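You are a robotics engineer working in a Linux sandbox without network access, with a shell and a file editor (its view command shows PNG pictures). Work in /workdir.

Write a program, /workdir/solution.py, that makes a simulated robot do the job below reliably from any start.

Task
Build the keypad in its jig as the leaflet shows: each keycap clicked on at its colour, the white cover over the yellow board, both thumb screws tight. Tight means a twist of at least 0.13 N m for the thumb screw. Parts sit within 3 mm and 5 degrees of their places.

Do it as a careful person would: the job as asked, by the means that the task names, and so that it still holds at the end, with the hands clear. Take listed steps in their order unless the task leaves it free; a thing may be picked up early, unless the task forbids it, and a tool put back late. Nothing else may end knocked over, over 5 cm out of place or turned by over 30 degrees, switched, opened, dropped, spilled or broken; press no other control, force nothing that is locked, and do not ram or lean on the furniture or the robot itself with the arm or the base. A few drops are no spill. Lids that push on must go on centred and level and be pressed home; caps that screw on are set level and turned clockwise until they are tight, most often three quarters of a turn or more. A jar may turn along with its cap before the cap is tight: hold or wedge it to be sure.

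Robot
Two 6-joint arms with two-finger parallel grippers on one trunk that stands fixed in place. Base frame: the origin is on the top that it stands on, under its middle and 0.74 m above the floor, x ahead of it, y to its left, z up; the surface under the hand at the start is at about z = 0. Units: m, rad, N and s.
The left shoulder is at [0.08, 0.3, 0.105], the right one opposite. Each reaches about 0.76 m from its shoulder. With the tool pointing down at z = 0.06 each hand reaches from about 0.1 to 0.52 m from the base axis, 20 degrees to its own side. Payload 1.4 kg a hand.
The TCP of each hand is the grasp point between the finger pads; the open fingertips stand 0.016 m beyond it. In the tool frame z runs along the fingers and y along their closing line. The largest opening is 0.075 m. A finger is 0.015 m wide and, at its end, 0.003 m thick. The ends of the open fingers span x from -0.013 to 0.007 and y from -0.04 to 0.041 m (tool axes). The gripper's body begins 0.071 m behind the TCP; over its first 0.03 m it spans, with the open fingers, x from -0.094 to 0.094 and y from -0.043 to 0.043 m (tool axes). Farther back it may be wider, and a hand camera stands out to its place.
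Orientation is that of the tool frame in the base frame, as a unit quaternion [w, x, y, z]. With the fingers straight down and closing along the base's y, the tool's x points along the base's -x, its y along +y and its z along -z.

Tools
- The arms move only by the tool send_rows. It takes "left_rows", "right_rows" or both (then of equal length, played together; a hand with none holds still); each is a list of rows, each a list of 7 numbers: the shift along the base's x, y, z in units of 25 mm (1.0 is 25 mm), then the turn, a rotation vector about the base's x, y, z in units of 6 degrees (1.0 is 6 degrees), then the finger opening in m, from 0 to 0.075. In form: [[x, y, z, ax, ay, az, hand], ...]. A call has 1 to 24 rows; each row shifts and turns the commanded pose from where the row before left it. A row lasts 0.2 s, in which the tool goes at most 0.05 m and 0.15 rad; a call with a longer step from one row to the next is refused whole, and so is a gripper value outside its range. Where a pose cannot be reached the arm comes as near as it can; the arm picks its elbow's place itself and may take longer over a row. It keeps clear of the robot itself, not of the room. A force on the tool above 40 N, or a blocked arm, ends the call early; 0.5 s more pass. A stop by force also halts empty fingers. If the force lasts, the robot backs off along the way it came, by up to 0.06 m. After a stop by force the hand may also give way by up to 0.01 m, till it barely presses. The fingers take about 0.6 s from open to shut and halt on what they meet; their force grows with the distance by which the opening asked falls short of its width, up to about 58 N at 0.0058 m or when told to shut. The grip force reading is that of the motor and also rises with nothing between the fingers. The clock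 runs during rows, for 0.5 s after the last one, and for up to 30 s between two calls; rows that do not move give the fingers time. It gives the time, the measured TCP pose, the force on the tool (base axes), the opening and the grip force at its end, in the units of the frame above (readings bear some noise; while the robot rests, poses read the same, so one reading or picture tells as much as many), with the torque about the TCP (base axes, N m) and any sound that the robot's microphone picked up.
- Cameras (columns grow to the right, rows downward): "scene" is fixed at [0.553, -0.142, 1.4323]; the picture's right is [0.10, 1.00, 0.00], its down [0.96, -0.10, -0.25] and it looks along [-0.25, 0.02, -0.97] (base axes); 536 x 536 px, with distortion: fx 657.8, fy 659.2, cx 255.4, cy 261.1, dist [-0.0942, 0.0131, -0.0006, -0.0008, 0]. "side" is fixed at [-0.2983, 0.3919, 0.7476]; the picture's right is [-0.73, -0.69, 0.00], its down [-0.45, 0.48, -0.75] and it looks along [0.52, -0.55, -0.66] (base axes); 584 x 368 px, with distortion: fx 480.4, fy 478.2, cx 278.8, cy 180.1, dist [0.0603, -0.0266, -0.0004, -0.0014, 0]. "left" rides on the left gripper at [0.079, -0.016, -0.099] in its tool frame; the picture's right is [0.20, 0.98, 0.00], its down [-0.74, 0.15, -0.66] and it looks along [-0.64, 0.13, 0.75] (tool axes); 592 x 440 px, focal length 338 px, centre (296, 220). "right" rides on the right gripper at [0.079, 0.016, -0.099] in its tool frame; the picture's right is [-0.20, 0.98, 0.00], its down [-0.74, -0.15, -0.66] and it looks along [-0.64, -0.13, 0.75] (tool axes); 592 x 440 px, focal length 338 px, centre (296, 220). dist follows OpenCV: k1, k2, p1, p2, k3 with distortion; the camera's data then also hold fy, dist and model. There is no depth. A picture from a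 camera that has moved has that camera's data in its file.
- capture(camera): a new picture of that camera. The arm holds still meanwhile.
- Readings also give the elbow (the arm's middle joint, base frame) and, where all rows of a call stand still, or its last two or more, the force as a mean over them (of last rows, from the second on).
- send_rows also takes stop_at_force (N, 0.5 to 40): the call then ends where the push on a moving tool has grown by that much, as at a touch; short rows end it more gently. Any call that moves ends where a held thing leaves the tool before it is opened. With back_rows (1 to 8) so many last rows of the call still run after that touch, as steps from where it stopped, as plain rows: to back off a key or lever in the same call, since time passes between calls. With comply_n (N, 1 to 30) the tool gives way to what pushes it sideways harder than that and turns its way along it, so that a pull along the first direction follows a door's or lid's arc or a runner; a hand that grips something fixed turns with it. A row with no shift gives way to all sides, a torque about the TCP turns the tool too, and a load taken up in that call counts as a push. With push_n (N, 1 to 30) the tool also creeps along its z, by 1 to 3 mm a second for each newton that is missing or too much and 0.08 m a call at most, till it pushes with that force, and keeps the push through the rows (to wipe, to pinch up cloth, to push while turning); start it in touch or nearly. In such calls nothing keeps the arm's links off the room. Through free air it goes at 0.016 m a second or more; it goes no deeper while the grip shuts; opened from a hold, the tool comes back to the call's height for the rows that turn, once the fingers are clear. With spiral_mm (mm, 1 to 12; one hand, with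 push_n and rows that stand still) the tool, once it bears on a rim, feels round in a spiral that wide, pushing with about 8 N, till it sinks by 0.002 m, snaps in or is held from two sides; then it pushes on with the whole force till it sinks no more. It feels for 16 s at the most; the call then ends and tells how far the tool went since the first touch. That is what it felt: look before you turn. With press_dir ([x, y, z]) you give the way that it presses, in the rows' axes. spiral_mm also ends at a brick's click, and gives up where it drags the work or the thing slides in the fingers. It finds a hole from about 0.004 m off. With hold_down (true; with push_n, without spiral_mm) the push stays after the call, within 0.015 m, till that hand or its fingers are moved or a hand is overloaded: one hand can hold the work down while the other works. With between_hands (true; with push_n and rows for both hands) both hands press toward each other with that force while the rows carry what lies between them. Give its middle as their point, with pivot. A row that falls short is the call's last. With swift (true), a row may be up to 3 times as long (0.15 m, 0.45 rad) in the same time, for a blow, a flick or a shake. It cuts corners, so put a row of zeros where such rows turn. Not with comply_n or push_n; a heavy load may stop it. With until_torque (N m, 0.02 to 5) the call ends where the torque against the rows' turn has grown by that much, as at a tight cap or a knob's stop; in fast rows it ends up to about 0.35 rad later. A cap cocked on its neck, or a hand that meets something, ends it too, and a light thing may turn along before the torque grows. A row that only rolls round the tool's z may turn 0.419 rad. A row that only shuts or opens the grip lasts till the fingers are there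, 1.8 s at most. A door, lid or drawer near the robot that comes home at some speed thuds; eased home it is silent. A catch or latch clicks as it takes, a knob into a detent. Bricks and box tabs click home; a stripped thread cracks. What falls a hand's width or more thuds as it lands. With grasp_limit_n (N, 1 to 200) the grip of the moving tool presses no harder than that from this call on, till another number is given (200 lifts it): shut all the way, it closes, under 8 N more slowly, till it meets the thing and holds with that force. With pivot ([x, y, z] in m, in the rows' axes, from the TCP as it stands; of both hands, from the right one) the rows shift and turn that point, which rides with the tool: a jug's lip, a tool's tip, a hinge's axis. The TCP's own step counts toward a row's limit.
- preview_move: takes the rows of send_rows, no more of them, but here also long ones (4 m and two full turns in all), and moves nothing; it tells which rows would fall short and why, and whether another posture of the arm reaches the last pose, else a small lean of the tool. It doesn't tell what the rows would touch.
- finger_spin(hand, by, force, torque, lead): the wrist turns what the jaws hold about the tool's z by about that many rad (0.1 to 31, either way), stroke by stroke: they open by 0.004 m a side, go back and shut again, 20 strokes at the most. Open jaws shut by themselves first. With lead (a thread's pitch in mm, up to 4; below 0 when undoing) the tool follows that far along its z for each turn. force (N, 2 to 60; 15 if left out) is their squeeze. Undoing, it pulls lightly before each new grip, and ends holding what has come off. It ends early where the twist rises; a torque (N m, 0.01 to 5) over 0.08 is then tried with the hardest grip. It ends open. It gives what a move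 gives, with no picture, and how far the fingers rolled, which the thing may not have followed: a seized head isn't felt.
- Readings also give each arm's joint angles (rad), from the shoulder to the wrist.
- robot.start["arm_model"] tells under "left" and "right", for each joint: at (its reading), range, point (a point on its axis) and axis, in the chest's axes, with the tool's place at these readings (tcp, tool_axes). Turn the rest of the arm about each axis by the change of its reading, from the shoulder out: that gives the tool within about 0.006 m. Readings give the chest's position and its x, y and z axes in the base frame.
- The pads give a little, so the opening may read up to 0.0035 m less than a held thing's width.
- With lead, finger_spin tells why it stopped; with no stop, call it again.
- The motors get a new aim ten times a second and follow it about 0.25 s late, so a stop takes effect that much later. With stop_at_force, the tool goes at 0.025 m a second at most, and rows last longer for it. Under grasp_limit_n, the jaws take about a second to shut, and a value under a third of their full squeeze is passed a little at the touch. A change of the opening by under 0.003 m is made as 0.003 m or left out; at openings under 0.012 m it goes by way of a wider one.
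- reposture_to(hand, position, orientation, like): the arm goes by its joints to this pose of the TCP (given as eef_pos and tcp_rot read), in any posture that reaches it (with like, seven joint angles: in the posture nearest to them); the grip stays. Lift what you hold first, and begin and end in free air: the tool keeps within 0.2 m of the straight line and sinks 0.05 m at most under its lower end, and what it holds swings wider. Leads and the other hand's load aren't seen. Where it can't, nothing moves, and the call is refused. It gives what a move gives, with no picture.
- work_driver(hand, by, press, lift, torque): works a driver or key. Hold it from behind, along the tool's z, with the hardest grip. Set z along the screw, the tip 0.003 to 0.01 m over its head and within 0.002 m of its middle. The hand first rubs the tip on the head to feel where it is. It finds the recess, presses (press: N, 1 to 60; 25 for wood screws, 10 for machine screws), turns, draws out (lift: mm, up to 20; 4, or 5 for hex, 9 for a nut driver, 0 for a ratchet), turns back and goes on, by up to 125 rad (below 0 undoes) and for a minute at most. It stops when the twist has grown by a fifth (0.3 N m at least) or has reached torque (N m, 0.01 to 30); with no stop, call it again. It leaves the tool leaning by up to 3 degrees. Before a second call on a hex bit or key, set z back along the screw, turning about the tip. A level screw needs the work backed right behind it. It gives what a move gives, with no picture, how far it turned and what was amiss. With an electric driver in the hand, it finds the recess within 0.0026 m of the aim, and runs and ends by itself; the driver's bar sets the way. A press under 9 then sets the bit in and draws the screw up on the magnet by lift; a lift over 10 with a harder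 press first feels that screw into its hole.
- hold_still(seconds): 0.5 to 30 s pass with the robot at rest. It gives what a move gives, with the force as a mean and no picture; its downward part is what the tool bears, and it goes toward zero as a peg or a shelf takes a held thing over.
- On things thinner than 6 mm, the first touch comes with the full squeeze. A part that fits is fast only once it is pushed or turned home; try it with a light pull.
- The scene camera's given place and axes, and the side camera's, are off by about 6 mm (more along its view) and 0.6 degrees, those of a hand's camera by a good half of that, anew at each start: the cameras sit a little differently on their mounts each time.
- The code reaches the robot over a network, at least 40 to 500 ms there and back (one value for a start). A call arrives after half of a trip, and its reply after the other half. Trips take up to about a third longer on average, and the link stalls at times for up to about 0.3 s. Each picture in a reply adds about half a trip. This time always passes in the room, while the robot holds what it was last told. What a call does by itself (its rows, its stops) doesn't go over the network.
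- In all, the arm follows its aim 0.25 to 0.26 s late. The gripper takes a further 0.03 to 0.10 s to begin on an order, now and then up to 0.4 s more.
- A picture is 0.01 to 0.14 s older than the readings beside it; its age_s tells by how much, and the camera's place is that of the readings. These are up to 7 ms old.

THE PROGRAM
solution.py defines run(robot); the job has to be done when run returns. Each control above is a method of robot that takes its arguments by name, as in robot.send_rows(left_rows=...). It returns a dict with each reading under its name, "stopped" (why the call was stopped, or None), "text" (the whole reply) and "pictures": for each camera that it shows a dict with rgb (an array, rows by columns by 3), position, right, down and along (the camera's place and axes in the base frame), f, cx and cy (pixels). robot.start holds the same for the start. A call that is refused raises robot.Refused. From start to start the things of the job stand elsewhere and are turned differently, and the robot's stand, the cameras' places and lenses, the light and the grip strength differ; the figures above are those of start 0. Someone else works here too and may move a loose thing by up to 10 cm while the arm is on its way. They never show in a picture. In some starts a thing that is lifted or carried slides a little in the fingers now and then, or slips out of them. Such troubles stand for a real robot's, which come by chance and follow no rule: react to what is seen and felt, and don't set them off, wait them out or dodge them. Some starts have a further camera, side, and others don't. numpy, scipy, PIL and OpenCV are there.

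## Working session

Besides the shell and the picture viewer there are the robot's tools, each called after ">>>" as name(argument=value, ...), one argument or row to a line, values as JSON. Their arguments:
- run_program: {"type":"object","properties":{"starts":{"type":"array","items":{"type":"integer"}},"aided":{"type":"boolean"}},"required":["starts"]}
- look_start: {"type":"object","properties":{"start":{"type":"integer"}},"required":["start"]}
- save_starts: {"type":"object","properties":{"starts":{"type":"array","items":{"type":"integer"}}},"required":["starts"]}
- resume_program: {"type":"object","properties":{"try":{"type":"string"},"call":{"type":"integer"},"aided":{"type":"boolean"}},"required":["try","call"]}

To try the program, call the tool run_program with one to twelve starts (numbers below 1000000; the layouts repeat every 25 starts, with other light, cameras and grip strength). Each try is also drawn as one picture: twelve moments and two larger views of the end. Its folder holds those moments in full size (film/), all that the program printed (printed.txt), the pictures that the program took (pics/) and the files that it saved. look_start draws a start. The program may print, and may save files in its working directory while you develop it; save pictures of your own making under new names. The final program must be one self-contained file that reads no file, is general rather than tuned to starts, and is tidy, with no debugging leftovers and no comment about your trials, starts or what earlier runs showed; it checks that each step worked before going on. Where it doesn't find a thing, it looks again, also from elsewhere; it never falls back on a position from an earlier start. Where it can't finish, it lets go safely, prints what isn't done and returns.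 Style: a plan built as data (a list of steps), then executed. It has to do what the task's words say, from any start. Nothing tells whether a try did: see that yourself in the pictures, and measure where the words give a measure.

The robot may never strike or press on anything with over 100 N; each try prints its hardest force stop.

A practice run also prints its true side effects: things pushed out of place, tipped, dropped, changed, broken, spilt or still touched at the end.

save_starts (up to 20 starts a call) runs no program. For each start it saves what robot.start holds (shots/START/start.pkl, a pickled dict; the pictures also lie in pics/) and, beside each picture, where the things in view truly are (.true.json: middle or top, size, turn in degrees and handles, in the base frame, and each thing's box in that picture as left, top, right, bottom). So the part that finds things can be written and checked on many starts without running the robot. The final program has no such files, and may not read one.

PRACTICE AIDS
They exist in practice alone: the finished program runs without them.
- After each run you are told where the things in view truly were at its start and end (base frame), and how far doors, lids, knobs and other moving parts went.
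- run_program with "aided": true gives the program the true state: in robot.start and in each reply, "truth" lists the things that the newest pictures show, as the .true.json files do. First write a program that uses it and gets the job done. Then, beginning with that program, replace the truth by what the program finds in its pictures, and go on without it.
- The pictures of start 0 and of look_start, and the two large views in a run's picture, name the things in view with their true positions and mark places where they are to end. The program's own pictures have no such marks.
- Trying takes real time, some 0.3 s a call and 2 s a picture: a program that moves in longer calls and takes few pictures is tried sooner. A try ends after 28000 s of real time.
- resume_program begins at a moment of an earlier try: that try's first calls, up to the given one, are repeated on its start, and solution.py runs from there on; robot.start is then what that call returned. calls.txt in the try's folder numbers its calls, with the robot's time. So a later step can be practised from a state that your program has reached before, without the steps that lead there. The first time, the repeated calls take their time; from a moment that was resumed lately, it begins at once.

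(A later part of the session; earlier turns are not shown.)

>>> run_program(
  starts=[317,321,316,404,414,419,401,418,409,413,402,420],
  aided=true,
)

```text
start 317: the program ran to its end; ended at 1166 s after 461 calls; force stops 0; side effects: none; picture: runs/044_start317/film.png
truly, at the start (base frame, m): grey keypad case middle [0.102, 0.15, 0.016], turned -17.0 degrees; yellow keypad board middle [0.209, 0.406, 0.019], turned -57.0 degrees; white keypad cover middle [0.425, 0.437, 0.011], turned 140.0 degrees; red keycap middle [0.127, -0.161, 0.008], turned -81.0 degrees; red keycap middle [0.126, -0.023, 0.008], turned 74.0 degrees; green keycap middle [0.083, -0.004, 0.008], turned -177.0 degrees; green keycap middle [0.291, -0.08, 0.008], turned 49.0 degrees; blue keycap middle [0.308, -0.266, 0.008], turned 149.0 degrees; blue keycap middle [0.176, -0.202, 0.008], turned -127.0 degrees; orange keycap middle [0.209, -0.144, 0.008], turned 41.0 degrees; orange keycap middle [0.03, -0.158, 0.008], turned 166.0 degrees; black keycap middle [0.174, -0.122, 0.008], turned -169.0 degrees; black keycap middle [0.136, -0.118, 0.008], turned -162.0 degrees; thumb screw middle [0.194, -0.034, 0.013], turned -50.0 degrees; thumb screw middle [0.344, -0.201, 0.017], turned -92.0 degrees; screw block middle [0.345, -0.179, 0.007], turned -92.0 degrees
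truly, at the end (base frame, m): grey keypad case middle [0.285, 0.114, 0.024], turned -90.0 degrees; yellow keypad board middle [0.285, 0.12, 0.032], turned -90.0 degrees; white keypad cover middle [0.285, 0.121, 0.031], turned -90.0 degrees; red keycap middle [0.297, 0.194, 0.04], turned -111.0 degrees; red keycap middle [0.272, 0.194, 0.04], turned 120.0 degrees; green keycap middle [0.297, 0.162, 0.04], turned -41.0 degrees; green keycap middle [0.272, 0.162, 0.04], turned -26.0 degrees; blue keycap middle [0.298, 0.13, 0.04], turned -44.0 degrees; blue keycap middle [0.273, 0.13, 0.04], turned 158.0 degrees; orange keycap middle [0.273, 0.098, 0.04], turned -49.0 degrees; orange keycap middle [0.298, 0.098, 0.04], turned 107.0 degrees; black keycap middle [0.273, 0.066, 0.04], turned 148.0 degrees; black keycap middle [0.298, 0.066, 0.04], turned -175.0 degrees; thumb screw middle [0.284, 0.226, 0.046], turned -79.0 degrees; thumb screw middle [0.286, 0.014, 0.046], turned -13.0 degrees; board rest middle [0.209, 0.406, 0.007], turned -57.0 degrees
calls 461 cpu 72 MB 171

start 321: the program ran to its end; ended at 1360 s after 590 calls; force stops 0; side effects: none; picture: runs/044_start321/film.png
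truly, at the start (base frame, m): grey keypad case middle [0.206, 0.117, 0.016], turned 102.0 degrees; yellow keypad board middle [0.234, 0.484, 0.019], turned -95.0 degrees; white keypad cover middle [0.45, 0.583, 0.011], turned -144.0 degrees; red keycap middle [0.277, -0.159, 0.008], turned 168.0 degrees; red keycap middle [0.361, -0.088, 0.008], turned -33.0 degrees; green keycap middle [0.323, -0.015, 0.008], turned -65.0 degrees; green keycap middle [0.229, -0.126, 0.008], turned 40.0 degrees; blue keycap middle [0.236, -0.198, 0.008], turned 162.0 degrees; blue keycap middle [0.218, -0.055, 0.008], turned -69.0 degrees; orange keycap middle [0.297, -0.12, 0.008], turned -65.0 degrees; orange keycap middle [0.165, -0.289, 0.008], turned -36.0 degrees; black keycap middle [0.275, -0.065, 0.008], turned 50.0 degrees; black keycap middle [0.345, -0.196, 0.008], turned -59.0 degrees; thumb screw middle [0.442, -0.098, 0.017], turned -78.0 degrees; thumb screw middle [0.451, -0.141, 0.017], turned -78.0 degrees; leaflet middle [0.5, 0.207, 0.133], turned -92.0 degrees
truly, at the end (base frame, m): grey keypad case middle [0.335, 0.163, 0.024], turned -90.0 degrees; yellow keypad board middle [0.335, 0.17, 0.032], turned -90.0 degrees; white keypad cover middle [0.335, 0.17, 0.031], turned -90.0 degrees; red keycap middle [0.347, 0.244, 0.04], turned -101.0 degrees; red keycap middle [0.322, 0.244, 0.04], turned 58.0 degrees; green keycap middle [0.322, 0.212, 0.04], turned -65.0 degrees; green keycap middle [0.347, 0.212, 0.04], turned 56.0 degrees; blue keycap middle [0.347, 0.18, 0.04], turned -107.0 degrees; blue keycap middle [0.322, 0.18, 0.04], turned -68.0 degrees; orange keycap middle [0.322, 0.148, 0.04], turned -81.0 degrees; orange keycap middle [0.347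, 0.148, 0.04], turned 113.0 degrees; black keycap middle [0.322, 0.116, 0.04], turned 82.0 degrees; black keycap middle [0.347, 0.116, 0.04], turned 17.0 degrees; thumb screw middle [0.334, 0.276, 0.046], turned 134.0 degrees; thumb screw middle [0.335, 0.064, 0.046], turned -84.0 degrees; board rest middle [0.234, 0.484, 0.007], turned -95.0 degrees
calls 590 cpu 87 MB 181

start 316: the program ran to its end; ended at 238 s after 105 calls; force stops 0; side effects: none; picture: runs/044_start316/film.png
truly, at the start (base frame, m): grey keypad case middle [0.256, 0.095, 0.016], turned 93.0 degrees; yellow keypad board middle [-0.094, -0.132, 0.019], turned 80.0 degrees; white keypad cover middle [-0.343, 0.069, 0.011], turned 40.0 degrees; red keycap middle [0.394, 0.182, 0.008], turned 82.0 degrees; red keycap middle [0.175, 0.345, 0.008], turned 87.0 degrees; green keycap middle [0.228, 0.292, 0.008], turned 71.0 degrees; green keycap middle [0.328, 0.356, 0.008], turned -127.0 degrees; blue keycap middle [0.375, 0.509, 0.008], turned -5.0 degrees; blue keycap middle [0.188, 0.307, 0.008], turned 159.0 degrees; orange keycap middle [0.287, 0.286, 0.008], turned -35.0 degrees; orange keycap middle [0.382, 0.404, 0.008], turned 166.0 degrees; black keycap middle [0.348, 0.25, 0.008], turned -43.0 degrees; black keycap middle [0.414, 0.363, 0.008], turned -69.0 degrees; thumb screw middle [0.224, 0.418, 0.017], turned 69.0 degrees; thumb screw middle [0.24, 0.459, 0.017], turned 69.0 degrees; screw block middle [0.232, 0.439, 0.007], turned 69.0 degrees
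truly, at the end (base frame, m): grey keypad case middle [0.256, 0.095, 0.016], turned 93.0 degrees; yellow keypad board middle [-0.094, -0.132, 0.019], turned 80.0 degrees; white keypad cover middle [-0.343, 0.069, 0.011], turned 40.0 degrees; red keycap middle [0.394, 0.182, 0.008], turned 82.0 degrees; red keycap middle [0.175, 0.345, 0.008], turned 87.0 degrees; green keycap middle [0.228, 0.292, 0.008], turned 71.0 degrees; green keycap middle [0.328, 0.356, 0.008], turned -127.0 degrees; blue keycap middle [0.375, 0.509, 0.008], turned -5.0 degrees; blue keycap middle [0.188, 0.307, 0.008], turned 159.0 degrees; orange keycap middle [0.287, 0.286, 0.008], turned -35.0 degrees; orange keycap middle [0.382, 0.404, 0.008], turned 166.0 degrees; black keycap middle [0.348, 0.25, 0.008], turned -43.0 degrees; black keycap middle [0.414, 0.363, 0.008], turned -69.0 degrees; thumb screw middle [0.224, 0.418, 0.017], turned 69.0 degrees; thumb screw middle [0.24, 0.459, 0.017], turned 69.0 degrees; screw block middle [0.232, 0.439, 0.007], turned 69.0 degrees
Trouble: the case is out of reach
Trouble: the case is out of reach
Trouble: the case is out of reach
Trouble: the case is out of reach
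Trouble: the case is out of reach
Trouble: the case is out of reach
Trouble: the case is out of reach
Trouble: the case is out of reach
Trouble: the case is out of reach
FAILED set the case into the jig
calls 105 cpu 84 MB 184

start 404: the program ran to its end; ended at 1140 s after 510 calls; force stops 0; side effects: none; picture: runs/044_start404/film.png
truly, at the start (base frame, m): grey keypad case middle [0.214, 0.207, 0.016], turned -101.0 degrees; yellow keypad board middle [0.159, 0.456, 0.019], turned -65.0 degrees; white keypad cover middle [0.367, 0.508, 0.011], turned -89.0 degrees; red keycap middle [0.168, -0.096, 0.008], turned 141.0 degrees; red keycap middle [0.269, -0.044, 0.008], turned -113.0 degrees; green keycap middle [0.067, 0.041, 0.008], turned 136.0 degrees; green keycap middle [0.386, -0.077, 0.008], turned -67.0 degrees; blue keycap middle [0.266, -0.174, 0.008], turned 72.0 degrees; blue keycap middle [0.142, -0.144, 0.008], turned 105.0 degrees; orange keycap middle [0.253, -0.098, 0.008], turned -86.0 degrees; orange keycap middle [0.369, -0.183, 0.008], turned -105.0 degrees; black keycap middle [0.259, -0.132, 0.008], turned 70.0 degrees; black keycap middle [0.309, -0.234, 0.008], turned -110.0 degrees; thumb screw middle [0.376, -0.13, 0.013], turned 151.0 degrees; thumb screw middle [0.433, -0.079, 0.017], turned -92.0 degrees; screw block middle [0.434, -0.057, 0.007], turned -92.0 degrees
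truly, at the end (base frame, m): grey keypad case middle [0.335, 0.163, 0.024], turned -90.0 degrees; yellow keypad board middle [0.335, 0.169, 0.032], turned -90.0 degrees; white keypad cover middle [0.335, 0.169, 0.031], turned -90.0 degrees; red keycap middle [0.347, 0.243, 0.04], turned 170.0 degrees; red keycap middle [0.322, 0.243, 0.04], turned -70.0 degrees; green keycap middle [0.347, 0.211, 0.04], turned -178.0 degrees; green keycap middle [0.322, 0.211, 0.04], turned 9.0 degrees; blue keycap middle [0.322, 0.179, 0.04], turned 88.0 degrees; blue keycap middle [0.347, 0.179, 0.04], turned 105.0 degrees; orange keycap middle [0.322, 0.147, 0.04], turned -144.0 degrees; orange keycap middle [0.347, 0.147, 0.04], turned 15.0 degrees; black keycap middle [0.322, 0.115, 0.04], turned -63.0 degrees; black keycap middle [0.347, 0.115, 0.04], turned -34.0 degrees; thumb screw middle [0.335, 0.063, 0.046], turned 136.0 degrees; thumb screw middle [0.334, 0.275, 0.046], turned -89.0 degrees; board rest middle [0.16, 0.456, 0.007], turned -65.0 degrees
calls 510 cpu 91 MB 185

start 414: the program ran to its end; ended at 1095 s after 514 calls; force stops 0; side effects: none; picture: runs/044_start414/film.png
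truly, at the start (base frame, m): grey keypad case middle [0.207, 0.153, 0.016], turned 85.0 degrees; yellow keypad board middle [0.27, 0.486, 0.019], turned -90.0 degrees; white keypad cover middle [0.469, 0.529, 0.011], turned 82.0 degrees; red keycap middle [0.124, -0.156, 0.008], turned 64.0 degrees; red keycap middle [0.262, -0.026, 0.008], turned 68.0 degrees; green keycap middle [0.11, 0.049, 0.008], turned -174.0 degrees; green keycap middle [0.415, -0.089, 0.008], turned -5.0 degrees; blue keycap middle [0.369, -0.192, 0.008], turned -87.0 degrees; blue keycap middle [0.191, -0.13, 0.008], turned -68.0 degrees; orange keycap middle [0.376, -0.077, 0.008], turned -85.0 degrees; orange keycap middle [0.258, -0.305, 0.008], turned 69.0 degrees; black keycap middle [0.3, -0.067, 0.008], turned -68.0 degrees; black keycap middle [0.206, -0.016, 0.008], turned -135.0 degrees; thumb screw middle [0.379, -0.129, 0.013], turned 46.0 degrees; thumb screw middle [0.438, -0.003, 0.017], turned -62.0 degrees; leaflet middle [0.597, 0.16, 0.133], turned -87.0 degrees
truly, at the end (base frame, m): grey keypad case middle [0.335, 0.163, 0.024], turned -90.0 degrees; yellow keypad board middle [0.335, 0.169, 0.032], turned -90.0 degrees; white keypad cover middle [0.335, 0.17, 0.031], turned -90.0 degrees; red keycap middle [0.347, 0.243, 0.04], turned 50.0 degrees; red keycap middle [0.322, 0.243, 0.04], turned 128.0 degrees; green keycap middle [0.323, 0.211, 0.04], turned -159.0 degrees; green keycap middle [0.348, 0.211, 0.04], turned 40.0 degrees; blue keycap middle [0.348, 0.179, 0.04], turned 33.0 degrees; blue keycap middle [0.323, 0.179, 0.04], turned 173.0 degrees; orange keycap middle [0.323, 0.147, 0.04], turned 125.0 degrees; orange keycap middle [0.348, 0.147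, 0.04], turned -156.0 degrees; black keycap middle [0.348, 0.115, 0.04], turned -173.0 degrees; black keycap middle [0.323, 0.115, 0.04], turned -151.0 degrees; thumb screw middle [0.335, 0.064, 0.046], turned 29.0 degrees; thumb screw middle [0.334, 0.276, 0.046], turned 136.0 degrees; board rest middle [0.27, 0.486, 0.007], turned -90.0 degrees
calls 514 cpu 82 MB 177

start 419: the program ran to its end; ended at 1060 s after 506 calls; force stops 0; side effects: none; picture: runs/044_start419/film.png
truly, at the start (base frame, m): grey keypad case middle [0.188, 0.198, 0.016], turned -88.0 degrees; yellow keypad board middle [0.219, 0.502, 0.019], turned -102.0 degrees; white keypad cover middle [0.396, 0.574, 0.011], turned -115.0 degrees; red keycap middle [0.33, -0.206, 0.008], turned -75.0 degrees; red keycap middle [0.253, 0.073, 0.008], turned -162.0 degrees; green keycap middle [0.147, 0.016, 0.008], turned -63.0 degrees; green keycap middle [0.233, -0.141, 0.008], turned -60.0 degrees; blue keycap middle [0.294, -0.303, 0.008], turned 110.0 degrees; blue keycap middle [0.115, -0.09, 0.008], turned 63.0 degrees; orange keycap middle [0.302, -0.024, 0.008], turned -60.0 degrees; orange keycap middle [0.311, -0.102, 0.008], turned -89.0 degrees; black keycap middle [0.251, -0.087, 0.008], turned -101.0 degrees; black keycap middle [0.479, -0.097, 0.008], turned 30.0 degrees; thumb screw middle [0.407, -0.058, 0.017], turned -100.0 degrees; thumb screw middle [0.472, -0.014, 0.013], turned 74.0 degrees; leaflet middle [0.603, 0.233, 0.133], turned -95.0 degrees
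truly, at the end (base frame, m): grey keypad case middle [0.334, 0.163, 0.024], turned -90.0 degrees; yellow keypad board middle [0.335, 0.169, 0.032], turned -90.0 degrees; white keypad cover middle [0.335, 0.169, 0.031], turned -90.0 degrees; red keycap middle [0.347, 0.243, 0.04], turned 31.0 degrees; red keycap middle [0.322, 0.243, 0.04], turned -133.0 degrees; green keycap middle [0.322, 0.211, 0.04], turned -64.0 degrees; green keycap middle [0.347, 0.211, 0.04], turned -75.0 degrees; blue keycap middle [0.347, 0.179, 0.04], turned -115.0 degrees; blue keycap middle [0.322, 0.179, 0.04], turned 3.0 degrees; orange keycap middle [0.322, 0.147, 0.04], turned -60.0 degrees; orange keycap middle [0.347, 0.147, 0.04], turned -118.0 degrees; black keycap middle [0.322, 0.115, 0.04], turned -145.0 degrees; black keycap middle [0.347, 0.115, 0.04], turned 90.0 degrees; thumb screw middle [0.334, 0.064, 0.046], turned -120.0 degrees; thumb screw middle [0.334, 0.276, 0.046], turned -88.0 degrees; board rest middle [0.219, 0.502, 0.007], turned -102.0 degrees
calls 506 cpu 77 MB 182

start 401: the program ran to its end; ended at 1168 s after 561 calls; force stops 0; side effects: none; picture: runs/044_start401/film.png
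truly, at the start (base frame, m): grey keypad case middle [0.096, 0.142, 0.016], turned -154.0 degrees; yellow keypad board middle [0.237, 0.353, 0.019], turned -96.0 degrees; white keypad cover middle [0.366, 0.164, 0.011], turned 89.0 degrees; red keycap middle [0.237, -0.413, 0.008], turned -39.0 degrees; red keycap middle [0.35, -0.168, 0.008], turned -66.0 degrees; green keycap middle [0.22, -0.193, 0.008], turned -58.0 degrees; green keycap middle [0.317, -0.237, 0.008], turned -55.0 degrees; blue keycap middle [0.246, -0.458, 0.008], turned 159.0 degrees; blue keycap middle [0.307, -0.297, 0.008], turned -118.0 degrees; orange keycap middle [0.154, -0.21, 0.008], turned -78.0 degrees; orange keycap middle [0.221, -0.498, 0.008], turned 34.0 degrees; black keycap middle [0.135, -0.31, 0.008], turned -139.0 degrees; black keycap middle [0.355, -0.408, 0.008], turned 46.0 degrees; thumb screw middle [0.191, -0.095, 0.013], turned -2.0 degrees; thumb screw middle [0.44, -0.285, 0.017], turned -70.0 degrees; screw block middle [0.432, -0.265, 0.007], turned -70.0 degrees
truly, at the end (base frame, m): grey keypad case middle [0.285, 0.014, 0.024], turned -90.0 degrees; yellow keypad board middle [0.285, 0.02, 0.032], turned -90.0 degrees; white keypad cover middle [0.285, 0.02, 0.031], turned -90.0 degrees; red keycap middle [0.297, 0.094, 0.04], turned -9.0 degrees; red keycap middle [0.272, 0.094, 0.04], turned 69.0 degrees; green keycap middle [0.272, 0.062, 0.04], turned -133.0 degrees; green keycap middle [0.297, 0.062, 0.04], turned -55.0 degrees; blue keycap middle [0.298, 0.03, 0.04], turned -141.0 degrees; blue keycap middle [0.273, 0.03, 0.04], turned -28.0 degrees; orange keycap middle [0.273, -0.002, 0.04], turned -2.0 degrees; orange keycap middle [0.298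, -0.002, 0.04], turned 33.0 degrees; black keycap middle [0.298, -0.034, 0.04], turned -64.0 degrees; black keycap middle [0.273, -0.034, 0.04], turned 151.0 degrees; thumb screw middle [0.284, 0.126, 0.046], turned -28.0 degrees; thumb screw middle [0.285, -0.086, 0.046], turned -58.0 degrees; board rest middle [0.237, 0.353, 0.007], turned -96.0 degrees
Trouble: the black keycap is out of reach
calls 561 cpu 91 MB 188

start 418: the program ran to its end; ended at 771 s after 625 calls; force stops 0; side effects: none; picture: runs/044_start418/film.png
truly, at the start (base frame, m): grey keypad case middle [0.176, -0.106, 0.016], turned -54.0 degrees; yellow keypad board middle [0.222, 0.172, 0.019], turned -52.0 degrees; white keypad cover middle [0.47, 0.161, 0.011], turned -97.0 degrees; red keycap middle [0.142, -0.417, 0.008], turned -72.0 degrees; red keycap middle [0.357, -0.327, 0.008], turned 118.0 degrees; green keycap middle [0.125, -0.26, 0.008], turned 54.0 degrees; green keycap middle [0.277, -0.441, 0.008], turned -119.0 degrees; blue keycap middle [0.143, -0.489, 0.008], turned -112.0 degrees; blue keycap middle [0.174, -0.302, 0.008], turned 80.0 degrees; orange keycap middle [0.258, -0.307, 0.008], turned -71.0 degrees; orange keycap middle [0.096, -0.466, 0.008], turned -137.0 degrees; black keycap middle [0.308, -0.371, 0.008], turned 113.0 degrees; black keycap middle [0.326, -0.492, 0.008], turned -120.0 degrees; thumb screw middle [0.265, -0.356, 0.013], turned 110.0 degrees; thumb screw middle [0.37, -0.483, 0.013], turned 51.0 degrees; board rest middle [0.222, 0.172, 0.007], turned -52.0 degrees
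truly, at the end (base frame, m): grey keypad case middle [0.335, -0.136, 0.024], turned -90.0 degrees; yellow keypad board middle [0.335, -0.13, 0.032], turned -90.0 degrees; white keypad cover middle [0.47, 0.161, 0.011], turned -97.0 degrees; red keycap middle [0.104, -0.328, 0.008], turned -69.0 degrees; red keycap middle [0.322, -0.056, 0.04], turned 164.0 degrees; green keycap middle [0.125, -0.26, 0.008], turned 54.0 degrees; green keycap middle [0.277, -0.441, 0.008], turned -119.0 degrees; blue keycap middle [0.143, -0.489, 0.008], turned -112.0 degrees; blue keycap middle [0.174, -0.302, 0.008], turned 80.0 degrees; orange keycap middle [0.258, -0.307, 0.008], turned -71.0 degrees; orange keycap middle [0.096, -0.466, 0.008], turned -137.0 degrees; black keycap middle [0.308, -0.371, 0.008], turned 113.0 degrees; black keycap middle [0.326, -0.492, 0.008], turned -120.0 degrees; thumb screw middle [0.265, -0.356, 0.013], turned 110.0 degrees; thumb screw middle [0.37, -0.483, 0.013], turned 51.0 degrees; screw block middle [0.385, -0.4, 0.007], turned -90.0 degrees
Trouble: the red keycap is not where it was
Trouble: the red keycap is out of reach
Trouble: there is no way to bring the red keycap to its place
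Trouble: the red keycap is out of reach
Trouble: no red keycap is to be seen
Trouble: no red keycap is to be seen
FAILED click on a red keycap
calls 625 cpu 182 MB 229

start 409: the program ran to its end; ended at 1317 s after 617 calls; force stops 0; side effects: none; picture: runs/044_start409/film.png
truly, at the start (base frame, m): grey keypad case middle [0.194, 0.182, 0.016], turned 107.0 degrees; yellow keypad board middle [0.207, 0.515, 0.019], turned -59.0 degrees; white keypad cover middle [0.526, 0.533, 0.011], turned -149.0 degrees; red keycap middle [0.156, -0.128, 0.008], turned -21.0 degrees; red keycap middle [0.251, 0.007, 0.008], turned -132.0 degrees; green keycap middle [0.164, -0.019, 0.008], turned 58.0 degrees; green keycap middle [0.192, -0.083, 0.008], turned -130.0 degrees; blue keycap middle [0.195, -0.219, 0.008], turned -109.0 degrees; blue keycap middle [0.287, -0.19, 0.008], turned 13.0 degrees; orange keycap middle [0.445, -0.076, 0.008], turned 43.0 degrees; orange keycap middle [0.224, -0.181, 0.008], turned -6.0 degrees; black keycap middle [0.34, -0.089, 0.008], turned 124.0 degrees; black keycap middle [0.407, -0.23, 0.008], turned 10.0 degrees; thumb screw middle [0.336, -0.031, 0.013], turned 175.0 degrees; thumb screw middle [0.542, -0.09, 0.013], turned -131.0 degrees; leaflet middle [0.509, 0.188, 0.133], turned -87.0 degrees
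truly, at the end (base frame, m): grey keypad case middle [0.335, 0.163, 0.024], turned -90.0 degrees; yellow keypad board middle [0.336, 0.17, 0.032], turned -90.0 degrees; white keypad cover middle [0.336, 0.169, 0.031], turned -90.0 degrees; red keycap middle [0.348, 0.244, 0.04], turned 39.0 degrees; red keycap middle [0.323, 0.244, 0.04], turned -123.0 degrees; green keycap middle [0.323, 0.212, 0.04], turned 59.0 degrees; green keycap middle [0.348, 0.212, 0.04], turned -40.0 degrees; blue keycap middle [0.348, 0.18, 0.04], turned -2.0 degrees; blue keycap middle [0.323, 0.18, 0.04], turned -92.0 degrees; orange keycap middle [0.323, 0.148, 0.04], turned 41.0 degrees; orange keycap middle [0.348, 0.148, 0.04], turned 58.0 degrees; black keycap middle [0.323, 0.116, 0.04], turned 110.0 degrees; black keycap middle [0.348, 0.116, 0.04], turned 85.0 degrees; thumb screw middle [0.335, 0.275, 0.046], turned -158.0 degrees; thumb screw middle [0.336, 0.063, 0.046], turned 88.0 degrees; board rest middle [0.207, 0.515, 0.007], turned -59.0 degrees
Trouble: the red keycap is not where it was
Trouble: the orange keycap slipped out of the fingers
calls 617 cpu 106 MB 178

start 413: the program ran to its end; ended at 1069 s after 507 calls; force stops 0; side effects: none; picture: runs/044_start413/film.png
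truly, at the start (base frame, m): grey keypad case middle [0.219, 0.215, 0.016], turned -78.0 degrees; yellow keypad board middle [0.182, 0.496, 0.019], turned -67.0 degrees; white keypad cover middle [0.468, 0.428, 0.011], turned -12.0 degrees; red keycap middle [0.115, -0.081, 0.008], turned -154.0 degrees; red keycap middle [0.357, -0.03, 0.008], turned -70.0 degrees; green keycap middle [0.251, -0.014, 0.008], turned 179.0 degrees; green keycap middle [0.19, -0.039, 0.008], turned -88.0 degrees; blue keycap middle [0.25, -0.209, 0.008], turned -177.0 degrees; blue keycap middle [0.335, -0.143, 0.008], turned -85.0 degrees; orange keycap middle [0.212, -0.003, 0.008], turned 60.0 degrees; orange keycap middle [0.239, -0.262, 0.008], turned -51.0 degrees; black keycap middle [0.291, -0.085, 0.008], turned -56.0 degrees; black keycap middle [0.438, -0.207, 0.008], turned -58.0 degrees; thumb screw middle [0.409, -0.061, 0.017], turned -75.0 degrees; thumb screw middle [0.421, -0.104, 0.017], turned -75.0 degrees; screw block middle [0.415, -0.082, 0.007], turned -75.0 degrees
truly, at the end (base frame, m): grey keypad case middle [0.334, 0.163, 0.024], turned -90.0 degrees; yellow keypad board middle [0.334, 0.169, 0.032], turned -90.0 degrees; white keypad cover middle [0.335, 0.169, 0.031], turned -90.0 degrees; red keycap middle [0.347, 0.243, 0.04], turned -169.0 degrees; red keycap middle [0.322, 0.243, 0.04], turned 20.0 degrees; green keycap middle [0.322, 0.211, 0.04], turned 164.0 degrees; green keycap middle [0.347, 0.211, 0.04], turned 3.0 degrees; blue keycap middle [0.347, 0.179, 0.04], turned -71.0 degrees; blue keycap middle [0.322, 0.179, 0.04], turned 155.0 degrees; orange keycap middle [0.322, 0.147, 0.04], turned 61.0 degrees; orange keycap middle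 [0.347, 0.147, 0.04], turned 70.0 degrees; black keycap middle [0.322, 0.115, 0.04], turned -161.0 degrees; black keycap middle [0.347, 0.115, 0.04], turned -57.0 degrees; thumb screw middle [0.334, 0.275, 0.046], turned -12.0 degrees; thumb screw middle [0.334, 0.063, 0.046], turned -89.0 degrees; board rest middle [0.182, 0.496, 0.007], turned -67.0 degrees
calls 507 cpu 79 MB 184

start 402: the program ran to its end; ended at 1190 s after 527 calls; force stops 0; side effects: none; picture: runs/044_start402/film.png
truly, at the start (base frame, m): grey keypad case middle [0.158, 0.092, 0.016], turned -81.0 degrees; yellow keypad board middle [0.242, 0.36, 0.019], turned -96.0 degrees; white keypad cover middle [0.499, 0.341, 0.011], turned 158.0 degrees; red keycap middle [0.235, -0.154, 0.008], turned -179.0 degrees; red keycap middle [0.365, -0.093, 0.008], turned -102.0 degrees; green keycap middle [0.262, -0.025, 0.008], turned -97.0 degrees; green keycap middle [0.299, -0.225, 0.008], turned -15.0 degrees; blue keycap middle [0.238, -0.245, 0.008], turned -120.0 degrees; blue keycap middle [0.205, -0.1, 0.008], turned -179.0 degrees; orange keycap middle [0.263, -0.118, 0.008], turned -115.0 degrees; orange keycap middle [0.171, -0.381, 0.008], turned -149.0 degrees; black keycap middle [0.273, -0.174, 0.008], turned -167.0 degrees; black keycap middle [0.183, -0.173, 0.008], turned -75.0 degrees; thumb screw middle [0.386, -0.223, 0.017], turned -96.0 degrees; thumb screw middle [0.382, -0.267, 0.017], turned -96.0 degrees; screw block middle [0.384, -0.245, 0.007], turned -96.0 degrees
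truly, at the end (base frame, m): grey keypad case middle [0.335, 0.063, 0.024], turned -90.0 degrees; yellow keypad board middle [0.334, 0.069, 0.032], turned -90.0 degrees; white keypad cover middle [0.334, 0.07, 0.031], turned -90.0 degrees; red keycap middle [0.347, 0.143, 0.04], turned 166.0 degrees; red keycap middle [0.322, 0.143, 0.04], turned -146.0 degrees; green keycap middle [0.322, 0.111, 0.04], turned -142.0 degrees; green keycap middle [0.347, 0.111, 0.04], turned -16.0 degrees; blue keycap middle [0.347, 0.079, 0.04], turned -105.0 degrees; blue keycap middle [0.322, 0.079, 0.04], turned -104.0 degrees; orange keycap middle [0.322, 0.047, 0.04], turned 140.0 degrees; orange keycap middle [0.347, 0.047, 0.04], turned -74.0 degrees; black keycap middle [0.322, 0.015, 0.04], turned 104.0 degrees; black keycap middle [0.347, 0.015, 0.04], turned -166.0 degrees; thumb screw middle [0.334, 0.176, 0.046], turned -42.0 degrees; thumb screw middle [0.335, -0.036, 0.046], turned -119.0 degrees; board rest middle [0.242, 0.36, 0.007], turned -96.0 degrees
calls 527 cpu 82 MB 179

start 420: the program ran to its end; ended at 1144 s after 495 calls; force stops 0; side effects: none; picture: runs/044_start420/film.png
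truly, at the start (base frame, m): grey keypad case middle [0.166, 0.139, 0.016], turned -92.0 degrees; yellow keypad board middle [0.171, 0.484, 0.019], turned -102.0 degrees; white keypad cover middle [0.462, 0.573, 0.011], turned -73.0 degrees; red keycap middle [0.134, -0.101, 0.008], turned -123.0 degrees; red keycap middle [0.248, 0.044, 0.008], turned -143.0 degrees; green keycap middle [0.293, -0.086, 0.008], turned 89.0 degrees; green keycap middle [0.335, 0.006, 0.008], turned -68.0 degrees; blue keycap middle [0.434, -0.185, 0.008], turned 23.0 degrees; blue keycap middle [0.336, -0.133, 0.008], turned -122.0 degrees; orange keycap middle [0.444, -0.058, 0.008], turned -70.0 degrees; orange keycap middle [0.361, -0.207, 0.008], turned -12.0 degrees; black keycap middle [0.296, -0.045, 0.008], turned -114.0 degrees; black keycap middle [0.408, -0.243, 0.008], turned 99.0 degrees; thumb screw middle [0.418, 0.01, 0.013], turned 124.0 degrees; thumb screw middle [0.51, -0.162, 0.013], turned -77.0 degrees; leaflet middle [0.567, 0.192, 0.133], turned -83.0 degrees
truly, at the end (base frame, m): grey keypad case middle [0.334, 0.163, 0.024], turned -90.0 degrees; yellow keypad board middle [0.335, 0.169, 0.032], turned -90.0 degrees; white keypad cover middle [0.335, 0.17, 0.031], turned -90.0 degrees; red keycap middle [0.347, 0.243, 0.04], turned -123.0 degrees; red keycap middle [0.322, 0.243, 0.04], turned -98.0 degrees; green keycap middle [0.347, 0.211, 0.04], turned 75.0 degrees; green keycap middle [0.322, 0.211, 0.04], turned -38.0 degrees; blue keycap middle [0.347, 0.179, 0.04], turned 142.0 degrees; blue keycap middle [0.322, 0.179, 0.04], turned 88.0 degrees; orange keycap middle [0.322, 0.147, 0.04], turned -25.0 degrees; orange keycap middle [0.347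, 0.147, 0.04], turned 108.0 degrees; black keycap middle [0.322, 0.115, 0.04], turned -129.0 degrees; black keycap middle [0.347, 0.115, 0.04], turned 174.0 degrees; thumb screw middle [0.334, 0.276, 0.046], turned 151.0 degrees; thumb screw middle [0.334, 0.064, 0.046], turned -76.0 degrees; board rest middle [0.171, 0.484, 0.007], turned -102.0 degrees
calls 495 cpu 74 MB 175
```

```bash
cd /workdir; ls; wc -l src/*.py; ls runs | tail -15
```

```text
__pycache__
ck
dev
pics
runs
shots
solution.py
src
src_bak_0700
src_bak_1000
start0
    12 src/00_head.py
    91 src/10_geometry.py
    91 src/20_shapes.py
   182 src/30_vision.py
    60 src/40_kinematics.py
   167 src/50_parts.py
   228 src/60_arm.py
   160 src/70_world.py
   334 src/72_search.py
   277 src/74_planner.py
   559 src/80_job.py
    10 src/90_run.py
  2171 total
043_start313
043_start317
043_start321
044_start316
044_start317
044_start321
044_start401
044_start402
044_start404
044_start409
044_start413
044_start414
044_start418
044_start419
044_start420
```

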